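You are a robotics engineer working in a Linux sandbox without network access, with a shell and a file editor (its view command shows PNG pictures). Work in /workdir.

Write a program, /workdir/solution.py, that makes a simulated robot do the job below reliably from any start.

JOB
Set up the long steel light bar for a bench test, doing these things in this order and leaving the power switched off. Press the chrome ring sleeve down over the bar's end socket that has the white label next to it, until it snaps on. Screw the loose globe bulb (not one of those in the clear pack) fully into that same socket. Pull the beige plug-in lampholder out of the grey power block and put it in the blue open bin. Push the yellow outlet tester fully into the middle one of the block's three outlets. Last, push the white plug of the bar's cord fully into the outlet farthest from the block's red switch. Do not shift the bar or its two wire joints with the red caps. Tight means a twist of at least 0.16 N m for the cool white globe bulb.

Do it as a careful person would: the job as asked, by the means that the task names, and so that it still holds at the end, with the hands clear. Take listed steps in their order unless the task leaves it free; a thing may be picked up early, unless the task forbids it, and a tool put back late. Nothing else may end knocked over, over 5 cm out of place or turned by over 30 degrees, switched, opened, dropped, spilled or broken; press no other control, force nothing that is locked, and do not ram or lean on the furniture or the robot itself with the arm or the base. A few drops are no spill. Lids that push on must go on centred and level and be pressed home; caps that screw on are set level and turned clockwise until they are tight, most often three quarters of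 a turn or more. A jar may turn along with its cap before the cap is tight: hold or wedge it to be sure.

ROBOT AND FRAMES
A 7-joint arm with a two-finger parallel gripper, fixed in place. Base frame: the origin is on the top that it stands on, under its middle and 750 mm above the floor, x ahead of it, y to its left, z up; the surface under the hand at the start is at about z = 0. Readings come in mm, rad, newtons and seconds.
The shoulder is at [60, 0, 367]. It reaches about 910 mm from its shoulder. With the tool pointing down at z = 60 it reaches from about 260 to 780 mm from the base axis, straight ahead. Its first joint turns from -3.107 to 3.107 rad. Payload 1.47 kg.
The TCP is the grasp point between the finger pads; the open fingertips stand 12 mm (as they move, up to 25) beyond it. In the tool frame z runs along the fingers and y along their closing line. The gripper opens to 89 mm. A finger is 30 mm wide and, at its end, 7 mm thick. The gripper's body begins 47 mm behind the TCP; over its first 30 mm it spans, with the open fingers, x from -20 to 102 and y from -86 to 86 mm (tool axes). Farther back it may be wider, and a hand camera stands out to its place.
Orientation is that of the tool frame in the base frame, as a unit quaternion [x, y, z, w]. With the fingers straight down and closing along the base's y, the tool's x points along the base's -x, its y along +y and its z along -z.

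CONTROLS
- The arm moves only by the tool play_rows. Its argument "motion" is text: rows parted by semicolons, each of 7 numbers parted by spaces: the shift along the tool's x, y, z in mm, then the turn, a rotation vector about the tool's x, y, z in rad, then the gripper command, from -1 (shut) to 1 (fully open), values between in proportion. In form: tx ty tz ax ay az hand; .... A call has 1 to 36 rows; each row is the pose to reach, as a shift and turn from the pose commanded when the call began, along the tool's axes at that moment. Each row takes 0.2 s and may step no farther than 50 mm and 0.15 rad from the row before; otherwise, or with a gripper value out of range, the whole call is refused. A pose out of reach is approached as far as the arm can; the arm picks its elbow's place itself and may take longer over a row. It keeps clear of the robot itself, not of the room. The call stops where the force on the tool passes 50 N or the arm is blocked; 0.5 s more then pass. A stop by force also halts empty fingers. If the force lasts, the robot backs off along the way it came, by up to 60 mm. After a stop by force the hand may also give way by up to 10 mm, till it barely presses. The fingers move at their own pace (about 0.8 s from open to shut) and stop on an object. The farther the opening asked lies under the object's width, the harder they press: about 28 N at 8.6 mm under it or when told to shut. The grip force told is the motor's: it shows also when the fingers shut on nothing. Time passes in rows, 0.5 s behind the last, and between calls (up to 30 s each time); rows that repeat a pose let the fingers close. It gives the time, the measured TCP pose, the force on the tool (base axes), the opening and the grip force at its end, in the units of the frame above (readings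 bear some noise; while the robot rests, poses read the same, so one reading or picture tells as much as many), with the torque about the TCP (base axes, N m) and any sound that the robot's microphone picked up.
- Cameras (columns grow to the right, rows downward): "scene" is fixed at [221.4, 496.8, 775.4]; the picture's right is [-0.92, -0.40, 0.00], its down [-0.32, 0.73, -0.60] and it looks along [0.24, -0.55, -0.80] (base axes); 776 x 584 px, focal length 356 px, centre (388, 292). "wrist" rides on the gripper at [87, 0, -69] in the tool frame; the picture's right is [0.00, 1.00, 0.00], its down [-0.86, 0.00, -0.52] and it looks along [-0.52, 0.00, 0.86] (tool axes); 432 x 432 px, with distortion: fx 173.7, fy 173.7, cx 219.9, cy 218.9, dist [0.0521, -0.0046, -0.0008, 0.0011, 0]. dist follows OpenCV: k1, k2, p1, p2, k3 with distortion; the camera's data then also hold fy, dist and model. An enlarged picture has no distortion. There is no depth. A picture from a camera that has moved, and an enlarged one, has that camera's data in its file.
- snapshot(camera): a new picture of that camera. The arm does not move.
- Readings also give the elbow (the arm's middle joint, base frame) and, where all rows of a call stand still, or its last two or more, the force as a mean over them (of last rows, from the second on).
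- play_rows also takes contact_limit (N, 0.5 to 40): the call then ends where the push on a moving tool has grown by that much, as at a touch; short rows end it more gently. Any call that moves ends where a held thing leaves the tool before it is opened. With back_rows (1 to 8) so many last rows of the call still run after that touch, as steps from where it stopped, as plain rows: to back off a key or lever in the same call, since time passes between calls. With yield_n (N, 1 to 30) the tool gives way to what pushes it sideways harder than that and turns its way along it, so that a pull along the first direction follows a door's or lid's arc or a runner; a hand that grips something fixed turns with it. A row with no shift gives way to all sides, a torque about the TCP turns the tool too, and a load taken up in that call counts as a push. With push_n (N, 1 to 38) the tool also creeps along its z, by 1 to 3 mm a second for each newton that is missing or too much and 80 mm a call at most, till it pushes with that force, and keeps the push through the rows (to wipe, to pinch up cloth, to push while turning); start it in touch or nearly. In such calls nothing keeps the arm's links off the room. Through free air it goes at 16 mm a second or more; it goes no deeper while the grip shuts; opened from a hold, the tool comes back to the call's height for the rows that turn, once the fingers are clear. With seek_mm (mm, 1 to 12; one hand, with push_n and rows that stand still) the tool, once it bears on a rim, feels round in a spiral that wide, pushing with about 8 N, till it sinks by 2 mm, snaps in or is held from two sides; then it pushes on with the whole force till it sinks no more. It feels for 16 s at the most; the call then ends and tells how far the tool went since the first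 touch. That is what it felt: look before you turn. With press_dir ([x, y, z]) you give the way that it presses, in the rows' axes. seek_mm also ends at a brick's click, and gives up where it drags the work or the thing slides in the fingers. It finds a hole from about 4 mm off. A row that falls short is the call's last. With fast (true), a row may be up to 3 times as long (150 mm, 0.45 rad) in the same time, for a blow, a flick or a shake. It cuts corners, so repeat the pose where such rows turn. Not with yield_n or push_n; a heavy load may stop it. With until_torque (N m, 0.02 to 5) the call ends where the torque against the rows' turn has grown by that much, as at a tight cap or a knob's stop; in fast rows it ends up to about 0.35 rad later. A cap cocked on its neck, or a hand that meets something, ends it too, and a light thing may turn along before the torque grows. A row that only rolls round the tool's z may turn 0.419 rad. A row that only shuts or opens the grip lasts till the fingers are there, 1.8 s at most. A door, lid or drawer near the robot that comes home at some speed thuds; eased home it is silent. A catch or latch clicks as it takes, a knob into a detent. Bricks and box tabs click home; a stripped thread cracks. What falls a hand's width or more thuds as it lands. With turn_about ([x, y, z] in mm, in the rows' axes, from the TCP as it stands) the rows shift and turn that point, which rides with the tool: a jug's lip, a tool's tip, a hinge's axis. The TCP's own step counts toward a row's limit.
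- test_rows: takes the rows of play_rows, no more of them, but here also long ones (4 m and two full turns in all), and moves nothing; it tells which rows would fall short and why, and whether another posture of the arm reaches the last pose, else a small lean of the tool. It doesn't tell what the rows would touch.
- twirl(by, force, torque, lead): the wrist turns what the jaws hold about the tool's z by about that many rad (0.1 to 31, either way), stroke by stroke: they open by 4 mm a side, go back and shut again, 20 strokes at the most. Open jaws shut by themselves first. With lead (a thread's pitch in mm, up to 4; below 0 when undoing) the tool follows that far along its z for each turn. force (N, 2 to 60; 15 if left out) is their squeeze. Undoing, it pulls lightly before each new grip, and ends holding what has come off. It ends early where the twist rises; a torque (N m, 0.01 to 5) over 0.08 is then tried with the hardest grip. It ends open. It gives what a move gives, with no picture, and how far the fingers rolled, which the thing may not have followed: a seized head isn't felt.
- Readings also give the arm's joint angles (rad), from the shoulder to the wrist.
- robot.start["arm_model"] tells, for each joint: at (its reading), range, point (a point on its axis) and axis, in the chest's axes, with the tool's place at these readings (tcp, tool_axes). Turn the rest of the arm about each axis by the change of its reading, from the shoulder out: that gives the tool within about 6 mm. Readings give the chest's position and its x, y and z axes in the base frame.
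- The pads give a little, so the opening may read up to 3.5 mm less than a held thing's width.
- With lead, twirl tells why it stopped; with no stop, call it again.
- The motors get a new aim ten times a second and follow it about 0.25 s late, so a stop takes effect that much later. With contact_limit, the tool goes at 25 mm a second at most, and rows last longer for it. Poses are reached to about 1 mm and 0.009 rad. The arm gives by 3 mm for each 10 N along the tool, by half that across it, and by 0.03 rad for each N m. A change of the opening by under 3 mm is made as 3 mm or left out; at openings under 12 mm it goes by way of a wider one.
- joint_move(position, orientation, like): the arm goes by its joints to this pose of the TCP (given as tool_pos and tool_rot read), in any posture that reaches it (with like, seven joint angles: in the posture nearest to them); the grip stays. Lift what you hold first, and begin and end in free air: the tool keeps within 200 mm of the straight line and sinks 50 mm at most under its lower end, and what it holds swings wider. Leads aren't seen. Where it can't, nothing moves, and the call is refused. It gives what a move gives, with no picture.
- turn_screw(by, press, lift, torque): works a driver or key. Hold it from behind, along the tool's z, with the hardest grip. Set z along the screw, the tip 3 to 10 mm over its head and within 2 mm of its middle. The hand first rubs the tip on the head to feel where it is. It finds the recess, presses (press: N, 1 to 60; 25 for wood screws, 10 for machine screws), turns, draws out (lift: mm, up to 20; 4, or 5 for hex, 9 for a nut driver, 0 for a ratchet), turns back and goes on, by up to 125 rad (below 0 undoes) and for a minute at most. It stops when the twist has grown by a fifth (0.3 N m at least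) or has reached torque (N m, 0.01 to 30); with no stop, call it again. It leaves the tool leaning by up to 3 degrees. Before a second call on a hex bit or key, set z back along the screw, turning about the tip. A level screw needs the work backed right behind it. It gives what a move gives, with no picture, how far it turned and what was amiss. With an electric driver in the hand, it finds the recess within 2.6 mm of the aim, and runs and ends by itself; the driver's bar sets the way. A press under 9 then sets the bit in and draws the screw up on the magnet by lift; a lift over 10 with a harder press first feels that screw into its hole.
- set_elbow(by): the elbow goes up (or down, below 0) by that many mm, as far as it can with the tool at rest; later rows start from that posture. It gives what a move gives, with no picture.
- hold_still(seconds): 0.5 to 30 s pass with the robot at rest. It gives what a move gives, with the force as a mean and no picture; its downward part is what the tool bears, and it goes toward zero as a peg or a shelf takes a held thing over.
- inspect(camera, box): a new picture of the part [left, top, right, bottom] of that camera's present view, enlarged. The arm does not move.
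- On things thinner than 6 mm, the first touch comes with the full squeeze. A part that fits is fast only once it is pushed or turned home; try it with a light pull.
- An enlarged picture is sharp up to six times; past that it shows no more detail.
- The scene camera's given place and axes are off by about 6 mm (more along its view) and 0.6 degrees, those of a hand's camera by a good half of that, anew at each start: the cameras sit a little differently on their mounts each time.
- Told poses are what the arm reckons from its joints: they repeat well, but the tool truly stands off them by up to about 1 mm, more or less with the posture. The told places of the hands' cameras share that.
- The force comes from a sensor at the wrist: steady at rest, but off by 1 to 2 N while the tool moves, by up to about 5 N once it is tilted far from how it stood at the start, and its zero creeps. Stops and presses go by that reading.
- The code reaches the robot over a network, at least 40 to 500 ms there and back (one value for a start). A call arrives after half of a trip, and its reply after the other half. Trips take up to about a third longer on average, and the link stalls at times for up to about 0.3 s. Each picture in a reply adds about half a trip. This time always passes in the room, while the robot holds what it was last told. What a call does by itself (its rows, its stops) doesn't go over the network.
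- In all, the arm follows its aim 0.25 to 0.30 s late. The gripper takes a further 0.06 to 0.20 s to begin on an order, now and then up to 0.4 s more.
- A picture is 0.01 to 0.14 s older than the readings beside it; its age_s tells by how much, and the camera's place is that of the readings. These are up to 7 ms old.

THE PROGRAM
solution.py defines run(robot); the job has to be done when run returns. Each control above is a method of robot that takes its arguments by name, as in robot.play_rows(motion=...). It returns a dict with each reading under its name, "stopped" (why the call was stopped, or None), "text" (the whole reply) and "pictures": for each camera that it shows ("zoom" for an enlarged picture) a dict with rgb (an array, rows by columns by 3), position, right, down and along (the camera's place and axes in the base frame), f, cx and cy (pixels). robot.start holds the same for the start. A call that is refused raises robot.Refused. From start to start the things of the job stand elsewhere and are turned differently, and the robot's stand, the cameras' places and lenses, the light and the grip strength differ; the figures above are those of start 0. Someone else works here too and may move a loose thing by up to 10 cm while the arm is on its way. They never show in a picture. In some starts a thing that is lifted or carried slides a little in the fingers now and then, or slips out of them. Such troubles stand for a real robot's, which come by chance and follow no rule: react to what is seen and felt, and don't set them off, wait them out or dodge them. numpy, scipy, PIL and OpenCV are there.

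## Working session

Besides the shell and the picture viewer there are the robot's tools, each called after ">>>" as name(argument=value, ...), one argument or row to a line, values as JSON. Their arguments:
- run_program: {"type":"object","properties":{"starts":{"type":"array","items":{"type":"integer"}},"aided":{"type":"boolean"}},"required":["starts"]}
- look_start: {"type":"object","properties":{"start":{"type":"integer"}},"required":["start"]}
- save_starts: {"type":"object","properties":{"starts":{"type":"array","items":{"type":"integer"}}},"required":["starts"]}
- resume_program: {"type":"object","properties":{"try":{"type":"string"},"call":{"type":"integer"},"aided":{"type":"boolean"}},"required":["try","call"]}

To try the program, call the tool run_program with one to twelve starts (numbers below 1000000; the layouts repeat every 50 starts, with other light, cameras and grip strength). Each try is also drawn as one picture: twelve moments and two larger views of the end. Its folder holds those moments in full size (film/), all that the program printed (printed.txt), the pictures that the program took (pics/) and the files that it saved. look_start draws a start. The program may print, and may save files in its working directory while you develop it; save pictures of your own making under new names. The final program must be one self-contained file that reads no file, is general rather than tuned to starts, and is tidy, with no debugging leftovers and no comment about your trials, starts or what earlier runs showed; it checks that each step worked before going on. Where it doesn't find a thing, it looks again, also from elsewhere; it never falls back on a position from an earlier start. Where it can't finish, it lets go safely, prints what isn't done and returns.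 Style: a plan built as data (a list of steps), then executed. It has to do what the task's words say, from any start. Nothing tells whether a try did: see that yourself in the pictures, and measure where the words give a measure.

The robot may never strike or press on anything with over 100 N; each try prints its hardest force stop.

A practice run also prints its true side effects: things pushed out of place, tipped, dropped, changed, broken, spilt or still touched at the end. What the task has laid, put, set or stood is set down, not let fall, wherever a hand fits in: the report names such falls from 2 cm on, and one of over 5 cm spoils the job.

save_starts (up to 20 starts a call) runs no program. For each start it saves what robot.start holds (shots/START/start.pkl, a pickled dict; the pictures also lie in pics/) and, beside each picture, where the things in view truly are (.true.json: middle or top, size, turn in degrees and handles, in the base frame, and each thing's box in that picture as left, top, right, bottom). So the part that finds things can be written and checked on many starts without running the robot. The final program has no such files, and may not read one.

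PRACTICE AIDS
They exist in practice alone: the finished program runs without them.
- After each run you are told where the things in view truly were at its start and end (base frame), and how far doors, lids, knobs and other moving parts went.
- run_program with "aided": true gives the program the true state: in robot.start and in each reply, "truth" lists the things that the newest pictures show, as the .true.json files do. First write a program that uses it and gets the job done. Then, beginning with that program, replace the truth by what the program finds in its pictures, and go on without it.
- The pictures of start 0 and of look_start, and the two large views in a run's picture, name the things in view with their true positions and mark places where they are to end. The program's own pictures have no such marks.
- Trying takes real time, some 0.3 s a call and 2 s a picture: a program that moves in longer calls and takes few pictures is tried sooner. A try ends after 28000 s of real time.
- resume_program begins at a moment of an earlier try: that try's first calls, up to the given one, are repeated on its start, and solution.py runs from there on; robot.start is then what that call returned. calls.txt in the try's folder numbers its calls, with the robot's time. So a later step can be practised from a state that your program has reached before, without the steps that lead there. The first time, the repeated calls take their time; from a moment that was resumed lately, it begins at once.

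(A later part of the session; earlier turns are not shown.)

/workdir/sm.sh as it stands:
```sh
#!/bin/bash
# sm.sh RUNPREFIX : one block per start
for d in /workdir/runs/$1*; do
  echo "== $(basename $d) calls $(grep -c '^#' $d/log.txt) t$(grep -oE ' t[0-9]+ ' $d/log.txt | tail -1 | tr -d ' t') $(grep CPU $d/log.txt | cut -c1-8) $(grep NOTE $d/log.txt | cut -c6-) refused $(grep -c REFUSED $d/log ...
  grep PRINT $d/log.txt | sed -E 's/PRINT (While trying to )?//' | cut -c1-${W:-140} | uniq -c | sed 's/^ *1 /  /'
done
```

>>> run_program(
  starts=[31,33,21,17,24,18,19,4],
  aided=true,
)

```text
start 31: the program ran to its end; ended at 1319 s after 679 calls; force stops 1, the hardest at 50 N; side effects: none; picture: runs/074_start31/film.png
truly, at the start (base frame, mm): fourth lampholder middle [279.0, 153.0, 17.0], turned to 0.0 degrees (shut -2.0, open 2.0); plug-in lampholder middle [240.0, -345.0, 53.0], turned -90.0 degrees; parts bin top [464.0, -450.0, 4.0], turned 178.0 degrees; outlet tester middle [328.0, -141.0, 14.0], turned -107.0 degrees; middle bench outlet middle [240.0, -295.0, 31.0], turned -90.0 degrees; extension cord plug middle [71.0, 270.0, 8.0], turned -91.0 degrees; left bench outlet middle [240.0, -245.0, 31.0], turned -90.0 degrees; voltage pen middle [335.0, -300.0, 9.0], turned 99.0 degrees; test button middle [250.0, -384.0, 42.0], slid to -0.0 (shut 0.0, open 3.0); battery cap middle [324.0, -227.0, 10.0], turned 99.0 degrees; reset button middle [230.0, -384.0, 42.0], slid to -0.0 (shut 0.0, open 3.0); power block switch middle [240.0, -442.0, 44.0], turned to -12.0 degrees (shut -12.0, open 12.0); parts bin middle [464.0, -450.0, 38.0], turned 178.0 degrees; torch middle [484.0, -506.0, 702.0], turned -90.0 degrees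; parts dish middle [590.0, -255.0, 21.0], turned -90.0 degrees; dimmer knob middle [240.0, -513.0, 47.0], turned to 135.0 degrees (shut -135.0, open 135.0)
truly, at the end (base frame, mm): plug-in lampholder middle [466.0, -453.0, 33.0], turned -32.0 degrees; parts bin top [464.0, -450.0, 4.0], turned 178.0 degrees; outlet tester middle [236.0, -295.0, 59.0], turned -90.0 degrees; middle bench outlet middle [240.0, -295.0, 31.0], turned -90.0 degrees; extension cord plug middle [240.0, -245.0, 49.0], turned -90.0 degrees; left bench outlet middle [240.0, -245.0, 31.0], turned -90.0 degrees; cool white globe bulb middle [281.0, 154.0, 66.0], turned -87.0 degrees; chrome socket sleeve middle [281.0, 154.0, 33.0], turned -90.0 degrees; mounting crossbar middle [375.0, 159.0, 1.0], turned -111.0 degrees; battery cap middle [324.0, -227.0, 10.0], turned 99.0 degrees; packed mirror middle [623.0, 307.0, 280.0], turned -90.0 degrees; extension cord middle [163.0, 148.0, 14.0]; insulation offcut middle [580.0, -240.0, 16.0], turned 108.0 degrees; voltage pen middle [335.0, -300.0, 9.0], turned 99.0 degrees; insulation offcut middle [606.0, -238.0, 16.0], turned 108.0 degrees; black lead middle [250.0, 307.0, 36.0]
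truly, parts that move: fourth lampholder turns from -2 (shut) to 2 (open) degrees: 0 at the start, -0.3 to 0 on the way, -0.3 at the end; test button slides from 0 (shut) to 3 (open) mm: -0 at the start, -0 to -0 on the way, -0 at the end; reset button slides from 0 (shut) to 3 (open) mm: -0 at the start, -0 to -0 on the way, -0 at the end; power block switch turns from -12 (shut) to 12 (open) degrees: -12 at the start, -12 to -12 on the way, -12 at the end; dimmer knob turns from -135 (shut) to 135 (open) degrees: 135 at the start, 135 to 135 on the way, 135 at the end; third lampholder turns from -2 (shut) to 2 (open) degrees: 0 at the start, 0 to 0 on the way, -0 at the end; desk lamp shade turns from 0 (shut) to 30 (open) degrees: -0 at the start, -0 to -0 on the way, -0 at the end; voltage pen button slides from 0 (shut) to 2 (open) mm: -0 at the start, -0 to -0 on the way, -0 at the end
While trying to push the tester into the middle outlet: the tester did not find the slots.
While trying to push the tester into the middle outlet: the tester did not find the slots.
The job is done.

start 33: the program ran to its end; ended at 1057 s after 597 calls; force stops 0; side effects: none; picture: runs/074_start33/film.png
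truly, at the start (base frame, mm): fourth lampholder middle [279.0, 203.0, 17.0], turned to 0.0 degrees (shut -2.0, open 2.0); plug-in lampholder middle [240.0, -295.0, 53.0], turned -90.0 degrees; parts bin top [440.0, -145.0, 4.0], turned 175.0 degrees; outlet tester middle [328.0, -91.0, 14.0], turned -107.0 degrees; middle bench outlet middle [240.0, -245.0, 31.0], turned -90.0 degrees; extension cord plug middle [71.0, 320.0, 8.0], turned -91.0 degrees; left bench outlet middle [240.0, -195.0, 31.0], turned -90.0 degrees; parts bin middle [440.0, -145.0, 38.0], turned 175.0 degrees; voltage pen button middle [338.0, -264.0, 20.0], slid to -0.0 (shut 0.0, open 2.0); parts dish middle [590.0, -205.0, 21.0], turned -90.0 degrees; voltage pen middle [335.0, -250.0, 9.0], turned 99.0 degrees; battery cap middle [324.0, -177.0, 10.0], turned 99.0 degrees; power block switch middle [240.0, -392.0, 44.0], turned to -12.0 degrees (shut -12.0, open 12.0); cross screwdriver middle [345.0, -475.0, 15.0], turned -84.0 degrees; cardboard bulb tray middle [605.0, -465.0, 14.0], turned -90.0 degrees; dimmer knob middle [240.0, -463.0, 47.0], turned to 135.0 degrees (shut -135.0, open 135.0)
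truly, at the end (base frame, mm): plug-in lampholder middle [440.0, -148.0, 33.0], turned -35.0 degrees; parts bin top [440.0, -145.0, 4.0], turned 175.0 degrees; outlet tester middle [237.0, -245.0, 60.0], turned -90.0 degrees; middle bench outlet middle [240.0, -245.0, 31.0], turned -90.0 degrees; extension cord plug middle [240.0, -195.0, 49.0], turned -90.0 degrees; left bench outlet middle [240.0, -195.0, 31.0], turned -90.0 degrees; parts bin middle [440.0, -145.0, 38.0], turned 175.0 degrees; cool white globe bulb middle [279.0, 203.0, 66.0], turned -79.0 degrees; battery cap middle [324.0, -177.0, 10.0], turned 99.0 degrees; chrome socket sleeve middle [279.0, 203.0, 33.0], turned -90.0 degrees; mounting crossbar middle [375.0, 209.0, 1.0], turned -111.0 degrees; voltage pen middle [335.0, -250.0, 9.0], turned 99.0 degrees; insulation offcut middle [572.0, -220.0, 16.0], turned 108.0 degrees; insulation offcut middle [606.0, -188.0, 16.0], turned 108.0 degrees; parts dish middle [590.0, -205.0, 21.0], turned -90.0 degrees; insulation offcut middle [602.0, -215.0, 16.0], turned 108.0 degrees
truly, parts that move: fourth lampholder turns from -2 (shut) to 2 (open) degrees: 0 at the start, -0.1 to 0 on the way, -0.1 at the end; voltage pen button slides from 0 (shut) to 2 (open) mm: -0 at the start, -0 to -0 on the way, -0 at the end; power block switch turns from -12 (shut) to 12 (open) degrees: -12 at the start, -12 to -12 on the way, -12 at the end; dimmer knob turns from -135 (shut) to 135 (open) degrees: 135 at the start, 135 to 135 on the way, 135 at the end; test button slides from 0 (shut) to 3 (open) mm: -0 at the start, -0 to -0 on the way, -0 at the end; reset button slides from 0 (shut) to 3 (open) mm: -0 at the start, -0 to -0 on the way, -0 at the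 end; third lampholder turns from -2 (shut) to 2 (open) degrees: 0 at the start, 0 to 0 on the way, -0 at the end; desk lamp shade turns from 0 (shut) to 30 (open) degrees: -0 at the start, -0 to -0 on the way, -0 at the end
While trying to push the tester into the middle outlet: the tester slipped out of the fingers.
Looking again: the tester is no longer where it was.
The job is done.

start 21: the program ran to its end; ended at 1095 s after 632 calls; force stops 1, the hardest at 58 N; side effects: parts bin was pushed out of place; picture: runs/074_start21/film.png
truly, at the start (base frame, mm): fourth lampholder middle [279.0, 203.0, 17.0], turned to 0.0 degrees (shut -2.0, open 2.0); plug-in lampholder middle [240.0, -295.0, 53.0], turned -90.0 degrees; parts bin top [440.0, -259.0, 4.0], turned -180.0 degrees; outlet tester middle [328.0, -91.0, 14.0], turned -107.0 degrees; middle bench outlet middle [240.0, -245.0, 31.0], turned -90.0 degrees; extension cord plug middle [71.0, 320.0, 8.0], turned -91.0 degrees; left bench outlet middle [240.0, -195.0, 31.0], turned -90.0 degrees; parts bin middle [440.0, -259.0, 38.0], turned -180.0 degrees; voltage pen middle [335.0, -250.0, 9.0], turned 99.0 degrees; test button middle [250.0, -334.0, 42.0], slid to -0.0 (shut 0.0, open 3.0); battery cap middle [324.0, -177.0, 10.0], turned 99.0 degrees; reset button middle [230.0, -334.0, 42.0], slid to -0.0 (shut 0.0, open 3.0); power block switch middle [240.0, -392.0, 44.0], turned to -12.0 degrees (shut -12.0, open 12.0); torch middle [484.0, -456.0, 702.0], turned -90.0 degrees; parts dish middle [590.0, -205.0, 21.0], turned -90.0 degrees; dimmer knob middle [240.0, -463.0, 47.0], turned to 135.0 degrees (shut -135.0, open 135.0)
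truly, at the end (base frame, mm): fourth lampholder middle [281.0, 205.0, 17.0], turned to -0.2 degrees (shut -2.0, open 2.0); plug-in lampholder middle [442.0, -261.0, 28.0], turned 4.0 degrees; parts bin top [476.0, -250.0, 25.0], turned -176.0 degrees; outlet tester middle [237.0, -245.0, 59.0], turned -90.0 degrees; middle bench outlet middle [240.0, -245.0, 31.0], turned -90.0 degrees; extension cord plug middle [240.0, -195.0, 49.0], turned -92.0 degrees; left bench outlet middle [240.0, -195.0, 31.0], turned -90.0 degrees; cool white globe bulb middle [281.0, 205.0, 66.0], turned -83.0 degrees; battery cap middle [324.0, -177.0, 10.0], turned 99.0 degrees; chrome socket sleeve middle [281.0, 205.0, 33.0], turned -88.0 degrees; mounting crossbar middle [375.0, 209.0, 1.0], turned -111.0 degrees; parts bin middle [461.0, -251.0, 55.0], turned -176.0 degrees; voltage pen middle [335.0, -250.0, 9.0], turned 99.0 degrees; insulation offcut middle [580.0, -190.0, 16.0], turned 167.0 degrees; insulation offcut middle [572.0, -220.0, 16.0], turned 168.0 degrees; insulation offcut middle [606.0, -188.0, 16.0], turned 168.0 degrees
truly, parts that move: fourth lampholder turns from -2 (shut) to 2 (open) degrees: 0 at the start, -0.2 to 0 on the way, -0.2 at the end; test button slides from 0 (shut) to 3 (open) mm: -0 at the start, -0 to -0 on the way, -0 at the end; reset button slides from 0 (shut) to 3 (open) mm: -0 at the start, -0 to -0 on the way, -0 at the end; power block switch turns from -12 (shut) to 12 (open) degrees: -12 at the start, -12 to -12 on the way, -12 at the end; dimmer knob turns from -135 (shut) to 135 (open) degrees: 135 at the start, 135 to 135 on the way, 135 at the end; third lampholder turns from -2 (shut) to 2 (open) degrees: 0 at the start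, 0 to 0 on the way, 0 at the end; desk lamp shade turns from 0 (shut) to 30 (open) degrees: -0 at the start, -0 to -0 on the way, -0 at the end; voltage pen button slides from 0 (shut) to 2 (open) mm: -0 at the start, -0 to -0 on the way, -0 at the end
While trying to push the tester into the middle outlet: the tester slipped out of the fingers.
The job is done.

start 17: the program ran to its end; ended at 842 s after 503 calls; force stops 0; side effects: none; picture: runs/074_start17/film.png
truly, at the start (base frame, mm): fourth lampholder middle [279.0, 603.0, 17.0], turned to 0.0 degrees (shut -2.0, open 2.0); plug-in lampholder middle [240.0, 105.0, 53.0], turned -90.0 degrees; parts bin top [480.0, -33.0, 4.0], turned 180.0 degrees; outlet tester middle [329.0, 309.0, 14.0], turned -107.0 degrees; middle bench outlet middle [240.0, 155.0, 31.0], turned -90.0 degrees; extension cord plug middle [71.0, 720.0, 8.0], turned -91.0 degrees; left bench outlet middle [240.0, 205.0, 31.0], turned -90.0 degrees; voltage pen button middle [338.0, 136.0, 20.0], slid to -0.0 (shut 0.0, open 2.0); parts bin middle [480.0, -33.0, 38.0], turned 180.0 degrees; voltage pen middle [335.0, 150.0, 9.0], turned 99.0 degrees; test button middle [250.0, 66.0, 42.0], slid to -0.0 (shut 0.0, open 3.0); parts dish middle [590.0, 195.0, 21.0], turned -90.0 degrees; battery cap middle [325.0, 223.0, 10.0], turned 99.0 degrees; power block switch middle [240.0, 8.0, 44.0], turned to -12.0 degrees (shut -12.0, open 12.0); cross screwdriver middle [345.0, -75.0, 15.0], turned -84.0 degrees; cardboard bulb tray middle [605.0, -65.0, 14.0], turned -90.0 degrees
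truly, at the end (base frame, mm): plug-in lampholder middle [466.0, -29.0, 21.0], turned -117.0 degrees; parts bin top [480.0, -33.0, 4.0], turned -180.0 degrees; outlet tester middle [236.0, 155.0, 59.0], turned -90.0 degrees; middle bench outlet middle [240.0, 155.0, 31.0], turned -90.0 degrees; extension cord plug middle [240.0, 205.0, 49.0], turned -90.0 degrees; left bench outlet middle [240.0, 205.0, 31.0], turned -90.0 degrees; parts bin middle [480.0, -33.0, 38.0], turned -180.0 degrees; power block switch middle [240.0, 8.0, 44.0], turned to -12.0 degrees (shut -12.0, open 12.0); cross screwdriver middle [345.0, -75.0, 15.0], turned -84.0 degrees; test button middle [250.0, 66.0, 42.0], slid to -0.0 (shut 0.0, open 3.0); dimmer knob middle [240.0, -63.0, 47.0], turned to 135.0 degrees (shut -135.0, open 135.0); reset button middle [230.0, 66.0, 42.0], slid to -0.0 (shut 0.0, open 3.0); voltage pen middle [335.0, 150.0, 9.0], turned 99.0 degrees; cardboard bulb tray middle [605.0, -65.0, 14.0], turned -90.0 degrees; insulating tape middle [250.0, -172.0, 10.0], turned -90.0 degrees; battery cap middle [325.0, 223.0, 10.0], turned 99.0 degrees
truly, parts that move: fourth lampholder turns from -2 (shut) to 2 (open) degrees: 0 at the start, -0.2 to 0 on the way, -0.2 at the end; voltage pen button slides from 0 (shut) to 2 (open) mm: -0 at the start, -0 to -0 on the way, -0 at the end; test button slides from 0 (shut) to 3 (open) mm: -0 at the start, -0 to -0 on the way, -0 at the end; power block switch turns from -12 (shut) to 12 (open) degrees: -12 at the start, -12 to -12 on the way, -12 at the end; dimmer knob turns from -135 (shut) to 135 (open) degrees: 135 at the start, 135 to 135 on the way, 135 at the end; reset button slides from 0 (shut) to 3 (open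) mm: -0 at the start, -0 to -0 on the way, -0 at the end; glass cleaner trigger turns from 0 (shut) to 20 (open) degrees: -0 at the start, -0 to -0 on the way, -0 at the end; third lampholder turns from -2 (shut) to 2 (open) degrees: 0 at the start, 0 to 0 on the way, 0 at the end
The job is done.

start 24: the program ran to its end; ended at 779 s after 497 calls; force stops 0; side effects: none; picture: runs/074_start24/film.png
truly, at the start (base frame, mm): fourth lampholder middle [229.0, 253.0, 17.0], turned to 0.0 degrees (shut -2.0, open 2.0); plug-in lampholder middle [190.0, -245.0, 53.0], turned -90.0 degrees; parts bin top [402.0, -373.0, 4.0], turned 177.0 degrees; outlet tester middle [278.0, -41.0, 14.0], turned -107.0 degrees; middle bench outlet middle [190.0, -195.0, 31.0], turned -90.0 degrees; extension cord plug middle [21.0, 370.0, 8.0], turned -91.0 degrees; left bench outlet middle [190.0, -145.0, 31.0], turned -90.0 degrees; packed mirror middle [573.0, 407.0, 280.0], turned -90.0 degrees; desk lamp shade middle [332.0, 606.0, 403.0], turned to -0.0 degrees (shut 0.0, open 30.0); chrome socket sleeve middle [398.0, 327.0, 11.0], turned -90.0 degrees; mounting crossbar middle [325.0, 259.0, 1.0], turned -111.0 degrees; black lead middle [201.0, 412.0, 34.0]; third lampholder middle [214.0, 397.0, 17.0], turned to 0.0 degrees (shut -2.0, open 2.0); white lead middle [194.0, 416.0, 30.0]; cool white globe bulb middle [390.0, 100.0, 50.0], turned -90.0 degrees; split cord end middle [138.0, 338.0, 2.0], turned -90.0 degrees
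truly, at the end (base frame, mm): fourth lampholder middle [230.0, 253.0, 17.0], turned to -0.2 degrees (shut -2.0, open 2.0); plug-in lampholder middle [402.0, -375.0, 33.0], turned -31.0 degrees; parts bin top [402.0, -373.0, 4.0], turned 177.0 degrees; outlet tester middle [187.0, -195.0, 59.0], turned -90.0 degrees; middle bench outlet middle [190.0, -195.0, 31.0], turned -90.0 degrees; extension cord plug middle [190.0, -145.0, 49.0], turned -89.0 degrees; left bench outlet middle [190.0, -145.0, 31.0], turned -90.0 degrees; battery cap middle [275.0, -127.0, 10.0], turned 99.0 degrees; parts dish middle [540.0, -155.0, 21.0], turned -90.0 degrees; voltage pen middle [285.0, -200.0, 9.0], turned 99.0 degrees; cool white globe bulb middle [230.0, 253.0, 66.0], turned -85.0 degrees; mounting crossbar middle [325.0, 259.0, 1.0], turned -111.0 degrees; chrome socket sleeve middle [230.0, 253.0, 33.0], turned -91.0 degrees; test button middle [200.0, -284.0, 42.0], slid to -0.0 (shut 0.0, open 3.0); reset button middle [180.0, -284.0, 42.0], slid to -0.0 (shut 0.0, open 3.0); packed mirror middle [573.0, 407.0, 280.0], turned -90.0 degrees
truly, parts that move: fourth lampholder turns from -2 (shut) to 2 (open) degrees: 0 at the start, -0.2 to 0 on the way, -0.2 at the end; desk lamp shade turns from 0 (shut) to 30 (open) degrees: -0 at the start, -0 to -0 on the way, -0 at the end; third lampholder turns from -2 (shut) to 2 (open) degrees: 0 at the start, 0 to 0 on the way, 0 at the end; test button slides from 0 (shut) to 3 (open) mm: -0 at the start, -0 to -0 on the way, -0 at the end; power block switch turns from -12 (shut) to 12 (open) degrees: -12 at the start, -12 to -12 on the way, -12 at the end; dimmer knob turns from -135 (shut) to 135 (open) degrees: 135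 at the start, 135 to 135 on the way, 135 at the end; reset button slides from 0 (shut) to 3 (open) mm: -0 at the start, -0 to -0 on the way, -0 at the end; voltage pen button slides from 0 (shut) to 2 (open) mm: -0 at the start, -0 to -0 on the way, -0 at the end
Looking again: the fingers did not shut on the tester.
The job is done.

start 18: the program ran to its end; ended at 1008 s after 641 calls; force stops 1, the hardest at 55 N; side effects: parts bin tipped; parts bin was pushed out of place; picture: runs/074_start18/film.png
truly, at the start (base frame, mm): fourth lampholder middle [279.0, 253.0, 17.0], turned to 0.0 degrees (shut -2.0, open 2.0); plug-in lampholder middle [240.0, -245.0, 53.0], turned -90.0 degrees; parts bin top [445.0, -153.0, 4.0], turned 179.0 degrees; outlet tester middle [328.0, -41.0, 14.0], turned -107.0 degrees; middle bench outlet middle [240.0, -195.0, 31.0], turned -90.0 degrees; extension cord plug middle [71.0, 370.0, 8.0], turned -91.0 degrees; left bench outlet middle [240.0, -145.0, 31.0], turned -90.0 degrees; desk lamp shade middle [382.0, 606.0, 403.0], turned to -0.0 degrees (shut 0.0, open 30.0); black lead middle [251.0, 412.0, 34.0]; white lead middle [244.0, 416.0, 30.0]; third lampholder middle [264.0, 397.0, 17.0], turned to 0.0 degrees (shut -2.0, open 2.0); extension cord middle [169.0, 302.0, 5.0]; desk lamp button middle [377.0, 629.0, 463.0], slid to -0.0 (shut 0.0, open 4.0); split cord end middle [188.0, 338.0, 2.0], turned -90.0 degrees; neutral cord tail middle [181.0, 385.0, 3.0]; mounting crossbar middle [375.0, 259.0, 1.0], turned -111.0 degrees
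truly, at the end (base frame, mm): outlet tester middle [237.0, -195.0, 60.0], turned -90.0 degrees; middle bench outlet middle [240.0, -195.0, 31.0], turned -90.0 degrees; extension cord plug middle [116.0, -103.0, 11.0], turned -148.0 degrees; left bench outlet middle [240.0, -145.0, 31.0], turned -90.0 degrees; cross screwdriver middle [345.0, -425.0, 15.0], turned -84.0 degrees; dimmer knob middle [240.0, -413.0, 47.0], turned to 135.0 degrees (shut -135.0, open 135.0); power block switch middle [240.0, -342.0, 44.0], turned to -12.0 degrees (shut -12.0, open 12.0); test button middle [250.0, -284.0, 42.0], slid to -0.0 (shut 0.0, open 3.0); reset button middle [230.0, -284.0, 42.0], slid to -0.0 (shut 0.0, open 3.0); insulating tape middle [250.0, -522.0, 10.0], turned -90.0 degrees; pliers middle [183.0, -449.0, 8.0], turned 88.0 degrees; voltage pen middle [335.0, -200.0, 9.0], turned 99.0 degrees; parts bin middle [440.0, -145.0, 51.0], turned -178.0 degrees; cardboard bulb tray middle [605.0, -415.0, 14.0], turned -90.0 degrees; battery cap middle [325.0, -127.0, 10.0], turned 99.0 degrees; sponge middle [350.0, -720.0, 66.0]
truly, parts that move: fourth lampholder turns from -2 (shut) to 2 (open) degrees: 0 at the start, -0.2 to 0 on the way, -0.2 at the end; desk lamp shade turns from 0 (shut) to 30 (open) degrees: -0 at the start, -0 to -0 on the way, -0 at the end; third lampholder turns from -2 (shut) to 2 (open) degrees: 0 at the start, 0 to 0 on the way, 0 at the end; desk lamp button slides from 0 (shut) to 4 (open) mm: -0 at the start, -0 to -0 on the way, -0 at the end; test button slides from 0 (shut) to 3 (open) mm: -0 at the start, -0 to -0 on the way, -0 at the end; power block switch turns from -12 (shut) to 12 (open) degrees: -12 at the start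, -12 to -12 on the way, -12 at the end; dimmer knob turns from -135 (shut) to 135 (open) degrees: 135 at the start, 135 to 135 on the way, 135 at the end; reset button slides from 0 (shut) to 3 (open) mm: -0 at the start, -0 to -0 on the way, -0 at the end
While trying to push the plug into the outlet farthest from the switch: the plug did not snap in.
While trying to push the plug into the outlet farthest from the switch: the plug is not to be found.
While trying to push the plug into the outlet farthest from the switch: the plug is not to be found.
While trying to push the plug into the outlet farthest from the switch: the plug is not to be found.
While trying to push the plug into the outlet farthest from the switch: the plug is not to be found.
While trying to push the plug into the outlet farthest from the switch: the plug is not to be found.
While trying to push the plug into the outlet farthest from the switch: the plug is not to be found.
While trying to push the plug into the outlet farthest from the switch: the plug is not to be found.
Not done: push the plug into the outlet farthest from the switch; take the hand away

start 19: the program ran to its end; ended at 887 s after 499 calls; force stops 0; side effects: none; picture: runs/074_start19/film.png
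truly, at the start (base frame, mm): fourth lampholder middle [279.0, 203.0, 17.0], turned to 0.0 degrees (shut -2.0, open 2.0); plug-in lampholder middle [240.0, -295.0, 53.0], turned -90.0 degrees; parts bin top [444.0, -350.0, 4.0], turned 3.0 degrees; outlet tester middle [328.0, -91.0, 14.0], turned -107.0 degrees; middle bench outlet middle [240.0, -245.0, 31.0], turned -90.0 degrees; extension cord plug middle [71.0, 320.0, 8.0], turned -91.0 degrees; left bench outlet middle [240.0, -195.0, 31.0], turned -90.0 degrees; voltage pen button middle [338.0, -264.0, 20.0], slid to -0.0 (shut 0.0, open 2.0); parts bin middle [444.0, -350.0, 38.0], turned 3.0 degrees; voltage pen middle [335.0, -250.0, 9.0], turned 99.0 degrees; battery cap middle [324.0, -177.0, 10.0], turned 99.0 degrees; parts dish middle [590.0, -205.0, 21.0], turned -90.0 degrees; test button middle [250.0, -334.0, 42.0], slid to -0.0 (shut 0.0, open 3.0); cool white globe bulb middle [440.0, 50.0, 50.0], turned -90.0 degrees; power block switch middle [240.0, -392.0, 44.0], turned to -12.0 degrees (shut -12.0, open 12.0); cross screwdriver middle [345.0, -475.0, 15.0], turned -84.0 degrees
truly, at the end (base frame, mm): plug-in lampholder middle [446.0, -342.0, 33.0], turned -27.0 degrees; parts bin top [444.0, -350.0, 4.0], turned 3.0 degrees; outlet tester middle [237.0, -245.0, 60.0], turned -90.0 degrees; middle bench outlet middle [240.0, -245.0, 31.0], turned -90.0 degrees; extension cord plug middle [239.0, -195.0, 49.0], turned -91.0 degrees; left bench outlet middle [240.0, -195.0, 31.0], turned -90.0 degrees; cool white globe bulb middle [281.0, 206.0, 66.0], turned -82.0 degrees; battery cap middle [324.0, -177.0, 10.0], turned 99.0 degrees; chrome socket sleeve middle [281.0, 206.0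, 33.0], turned -90.0 degrees; mounting crossbar middle [375.0, 209.0, 1.0], turned -111.0 degrees; voltage pen middle [335.0, -250.0, 9.0], turned 99.0 degrees; insulation offcut middle [572.0, -220.0, 16.0], turned 108.0 degrees; insulation offcut middle [606.0, -188.0, 16.0], turned 108.0 degrees; parts dish middle [590.0, -205.0, 21.0], turned -90.0 degrees; insulation offcut middle [602.0, -215.0, 16.0], turned 108.0 degrees; packed mirror middle [623.0, 357.0, 280.0], turned -90.0 degrees
truly, parts that move: fourth lampholder turns from -2 (shut) to 2 (open) degrees: 0 at the start, -0.2 to 0 on the way, -0.2 at the end; voltage pen button slides from 0 (shut) to 2 (open) mm: -0 at the start, -0 to -0 on the way, -0 at the end; test button slides from 0 (shut) to 3 (open) mm: -0 at the start, -0 to -0 on the way, -0 at the end; power block switch turns from -12 (shut) to 12 (open) degrees: -12 at the start, -12 to -12 on the way, -12 at the end; dimmer knob turns from -135 (shut) to 135 (open) degrees: 135 at the start, 135 to 135 on the way, 135 at the end; reset button slides from 0 (shut) to 3 (open) mm: -0 at the start, -0 to -0 on the way, -0 at the end; third lampholder turns from -2 (shut) to 2 (open) degrees: 0 at the start, 0 to 0 on the way, 0 at the end; desk lamp shade turns from 0 (shut) to 30 (open) degrees: -0 at the start, -0 to -0 on the way, -0 at the end
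The job is done.

start 4: the program ran to its end; ended at 572 s after 295 calls; force stops 0; side effects: none; picture: runs/074_start4/film.png
truly, at the start (base frame, mm): fourth lampholder middle [279.0, 603.0, 17.0], turned to 0.0 degrees (shut -2.0, open 2.0); plug-in lampholder middle [240.0, 105.0, 53.0], turned -90.0 degrees; parts bin top [461.0, -30.0, 4.0], turned -8.0 degrees; outlet tester middle [328.0, 309.0, 14.0], turned -107.0 degrees; middle bench outlet middle [240.0, 155.0, 31.0], turned -90.0 degrees; extension cord plug middle [71.0, 720.0, 8.0], turned -91.0 degrees; left bench outlet middle [240.0, 205.0, 31.0], turned -90.0 degrees; battery cap middle [325.0, 223.0, 10.0], turned 99.0 degrees; reset button middle [230.0, 66.0, 42.0], slid to -0.0 (shut 0.0, open 3.0); test button middle [250.0, 66.0, 42.0], slid to -0.0 (shut 0.0, open 3.0); voltage pen middle [335.0, 150.0, 9.0], turned 99.0 degrees
truly, at the end (base frame, mm): fourth lampholder middle [283.0, 604.0, 17.0], turned to -0.2 degrees (shut -2.0, open 2.0); plug-in lampholder middle [449.0, -17.0, 22.0], turned -103.0 degrees; parts bin top [461.0, -30.0, 4.0], turned -8.0 degrees; outlet tester middle [236.0, 155.0, 59.0], turned -90.0 degrees; middle bench outlet middle [240.0, 155.0, 31.0], turned -90.0 degrees; extension cord plug middle [71.0, 720.0, 8.0], turned -91.0 degrees; left bench outlet middle [240.0, 205.0, 31.0], turned -90.0 degrees; extension cord middle [169.0, 652.0, 5.0]; split cord end middle [188.0, 688.0, 2.0], turned -90.0 degrees; neutral cord tail middle [181.0, 735.0, 3.0]; white wire splice middle [173.0, 785.0, 7.0], turned -153.0 degrees; wire nut middle [168.0, 795.0, 7.0], turned -153.0 degrees; live cord tail middle [197.0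, 751.0, 3.0]; wire nut middle [179.0, 818.0, 7.0], turned -127.0 degrees; white lead middle [245.0, 766.0, 30.0]; black wire splice middle [187.0, 812.0, 7.0], turned -127.0 degrees
truly, parts that move: fourth lampholder turns from -2 (shut) to 2 (open) degrees: 0 at the start, -0.2 to 0 on the way, -0.2 at the end; reset button slides from 0 (shut) to 3 (open) mm: -0 at the start, -0 to -0 on the way, -0 at the end; test button slides from 0 (shut) to 3 (open) mm: -0 at the start, -0 to -0 on the way, -0 at the end; power block switch turns from -12 (shut) to 12 (open) degrees: -12 at the start, -12 to -12 on the way, -12 at the end; dimmer knob turns from -135 (shut) to 135 (open) degrees: 135 at the start, 135 to 135 on the way, 135 at the end; glass cleaner trigger turns from 0 (shut) to 20 (open) degrees: -0 at the start, -0 to -0 on the way, -0 at the end; voltage pen button slides from 0 (shut) to 2 (open) mm: -0 at the start, -0 to -0 on the way, -0 at the end; third lampholder turns from -2 (shut) to 2 (open) degrees: 0 at the start, 0 to 0 on the way, -0 at the end
While trying to bring the plug across the bar: there is no way to reach it.
While trying to bring the plug across the bar: there is no way to reach it.
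While trying to bring the plug across the bar: there is no way to reach it.
While trying to bring the plug across the bar: there is no way to reach it.
While trying to bring the plug across the bar: there is no way to reach it.
Not done: bring the plug across the bar; pay out slack cord; draw the cord halfway; pay out more cord; push the plug into the outlet farthest from the switch; take the hand away
```

```bash
cd /workdir; W=100 ./sm.sh 074 | grep "=="; for s in 21 18; do echo "== $s"; sed -E "s/ M \[[^]]*\]//; s/play_ //" runs/074_start$s/log.txt | grep -E -B7 -A2 "passed|stopped.*(force on the tool was|50 N|over)" | cut -c1-215 | head -24; done
```

```text
== 074_start17 calls 503 t842 CPU 64.9 screwed 11.1 refused 0 | black [1, -3] white [1, 10]
== 074_start18 calls 641 t1008 CPU 101. screwed 11.3 refused 0 | black [-1, -9] white [-1, 3]
== 074_start19 calls 499 t887 CPU 91.4 screwed 11.9 refused 0 | black [2, 0] white [3, 13]
== 074_start21 calls 632 t1095 CPU 178. screwed 11.8 refused 1 | black [2, -2] white [3, 11]
== 074_start24 calls 497 t779 CPU 109. screwed 11.8 refused 0 | black [-3, -15] white [-1, -4]
== 074_start31 calls 679 t1318 CPU 132. screwed 12.5 refused 0 | black [-4, -21] white [-2, -10]
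== 074_start33 calls 597 t1057 CPU 104. screwed 11.6 refused 0 | black [0, -8] white [0, 3]
== 074_start4 calls 295 t571 CPU 55.8 screwed 11.1 refused 0 | black [1, 1] white [0, 0]
== 21
#577 plug_in>start_in_outlet>line_up>line t1012 [ 262.7 -194.5   97.9] F [ 0.7  0.6 -0.2] w 22.9 q [-0.28, 0.26, -0.29, 2.53, -0.29, 0.85, -0.33] 
#578 pic 85 plug_in>start_in_outlet>line_up>follow_slide>zoom
   HELD plug world error of new held [ 3.7 -0.4  1.7] tilt 7 SLID [-4.2 -0.  -1. ] deg 16.1
#579 plug_in>start_in_outlet>line_up>line t1015 [ 268.6 -194.4   86.6] F [0.7 0.8 0.5] w 22.9 q [-0.24, 0.43, -0.26, 2.37, -0.27, 1.01, -0.3] ["stopped in row 5: the force on the tool changed by as much as was asked
#580 plug_in>start_in_outlet>line_up>settle>line t1016 [ 273.7 -195.7   86.1] F [-1.5  0.7 15.9] w 22.9 q [-0.24, 0.46, -0.25, 2.32, -0.26, 1.05, -0.3] 
#581 plug_in>start_in_outlet>line_up>settle>line t1018 [ 274.8 -195.6   84.4] F [-1.8  1.7 30.4] w 22.9 q [-0.24, 0.48, -0.25, 2.31, -0.26, 1.07, -0.29] 
#582 plug_in>start_in_outlet>line_up>settle>line t1018 [ 275.2 -195.2   84.3] F [ 0.2  1.2 40.6] w 22.9 q [-0.24, 0.49, -0.25, 2.29, -0.26, 1.08, -0.29] 
#583 plug_in>start_in_outlet>line_up>settle>line t1019 [ 263.7 -193.2   77.4] F [ 3.9  0.7 -4.3] w 22.9 q [-0.23, 0.56, -0.25, 2.25, -0.26, 1.14, -0.29] ['stopped in row 1: the force on the tool passed its limit at 
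#584 plug_in>start_in_outlet>slide_over>settle>line t1020 [ 271.5 -195.3   84.6] F [ 0.5  0.9 -0.6] w 22.9 q [-0.25, 0.46, -0.26, 2.33, -0.26, 1.04, -0.29] 
#585 plug_in>start_in_outlet>slide_over>settle>line t1021 [ 270.5 -193.7   78. ] F [ 0.7  0.7 -0.5] w 22.9 q [-0.23, 0.54, -0.24, 2.27, -0.26, 1.11, -0.29] 
== 18
#439 plug_in>start_in_outlet>line_up>line t722 [ 261.6 -145.7   97.8] F [-1.8  0.9  1.1] w 22.7 q [-0.13, 0.21, -0.32, 2.61, -0.22, 0.85, -0.26] 
#440 pic 64 plug_in>start_in_outlet>line_up>follow_slide>zoom
   HELD plug world error of new held [ 7.7 -0.4  3.5] tilt 4 SLID [-7.   0.  -2.8] deg 16.8
#441 plug_in>start_in_outlet>line_up>line t726 [ 269.3 -144.9   87.3] F [-2.5  0.9  1.5] w 22.7 q [-0.13, 0.4, -0.25, 2.42, -0.2, 1.02, -0.24] ["stopped in row 5: the force on the tool changed by as much as was aske
#442 plug_in>start_in_outlet>line_up>settle>line t727 [ 276.8 -146.8   85.9] F [-6.8  1.  20.2] w 22.7 q [-0.13, 0.44, -0.24, 2.37, -0.19, 1.06, -0.24] 
#443 plug_in>start_in_outlet>line_up>settle>line t728 [ 278.  -146.7   85.8] F [-5.3  1.2 33. ] w 22.7 q [-0.13, 0.46, -0.24, 2.35, -0.18, 1.08, -0.24] 
#444 plug_in>start_in_outlet>line_up>settle>line t729 [ 277.9 -146.3   85.1] F [-3.   0.1 43.7] w 22.7 q [-0.13, 0.46, -0.24, 2.35, -0.18, 1.09, -0.23] 
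#445 plug_in>start_in_outlet>line_up>settle>line t730 [ 271.9 -145.4   87.7] F [-2.5  2.6  9.7] w 22.7 q [-0.14, 0.42, -0.25, 2.39, -0.18, 1.06, -0.24] ['stopped in row 1: the force on the tool passed its limit at 5
#446 plug_in>start_in_outlet>slide_over>settle>line t731 [ 275.6 -147.2   90.3] F [-2.8  1.3 19.5] w 22.7 q [-0.13, 0.45, -0.24, 2.35, -0.19, 1.11, -0.23] 
#447 plug_in>start_in_outlet>slide_over>settle>line t732 [ 275.4 -146.3   89.5] F [-3.7 -1.1 27.2] w 22.7 q [-0.13, 0.46, -0.24, 2.34, -0.18, 1.12, -0.23] 
```

```bash
cd /workdir; ls; wc -l src/*; cat hooks.py | head -30
```

```text
__pycache__
base.py
bp.py
build.sh
dev.py
dv.py
ed.py
exp.py
exp_collect.py
fake.py
held.py
held2.py
hm.py
hooks.py
hooks_drop.py
kin.py
lay.py
lg.sh
lg2.sh
lib.py
log.txt
mont.py
mounts.pkl
off.py
om.py
pics
plan.py
pt.py
pt2.py
pt3.py
res.py
runs
sh.sh
shots
show.py
sm.sh
solution.py
sp.py
src
src_v1
start0
t1.py
t10.py
t11.py
t12.py
t13.py
t14.py
t15.py
t16.py
t2.py
t20.py
t21.py
t22.py
t3.py
t4.py
t5.py
t6.py
t7.py
t8.py
t9.py
tab.py
tab2.py
tab3.py
tophook.py
v
vis.py
  126 src/1_geometry.py
  379 src/2_arm.py
  305 src/3_eye.py
  153 src/4_things.py
  346 src/5_bench.py
  576 src/6_job.py
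 1885 total

_tb2 = _Job.tighten_bulb
def _tb3(self):
    global BULB_LEAST_TURN
    if self.block.p[1] < -280: BULB_LEAST_TURN = 20
    return _tb2(self)
_Job.tighten_bulb = _tb3
```

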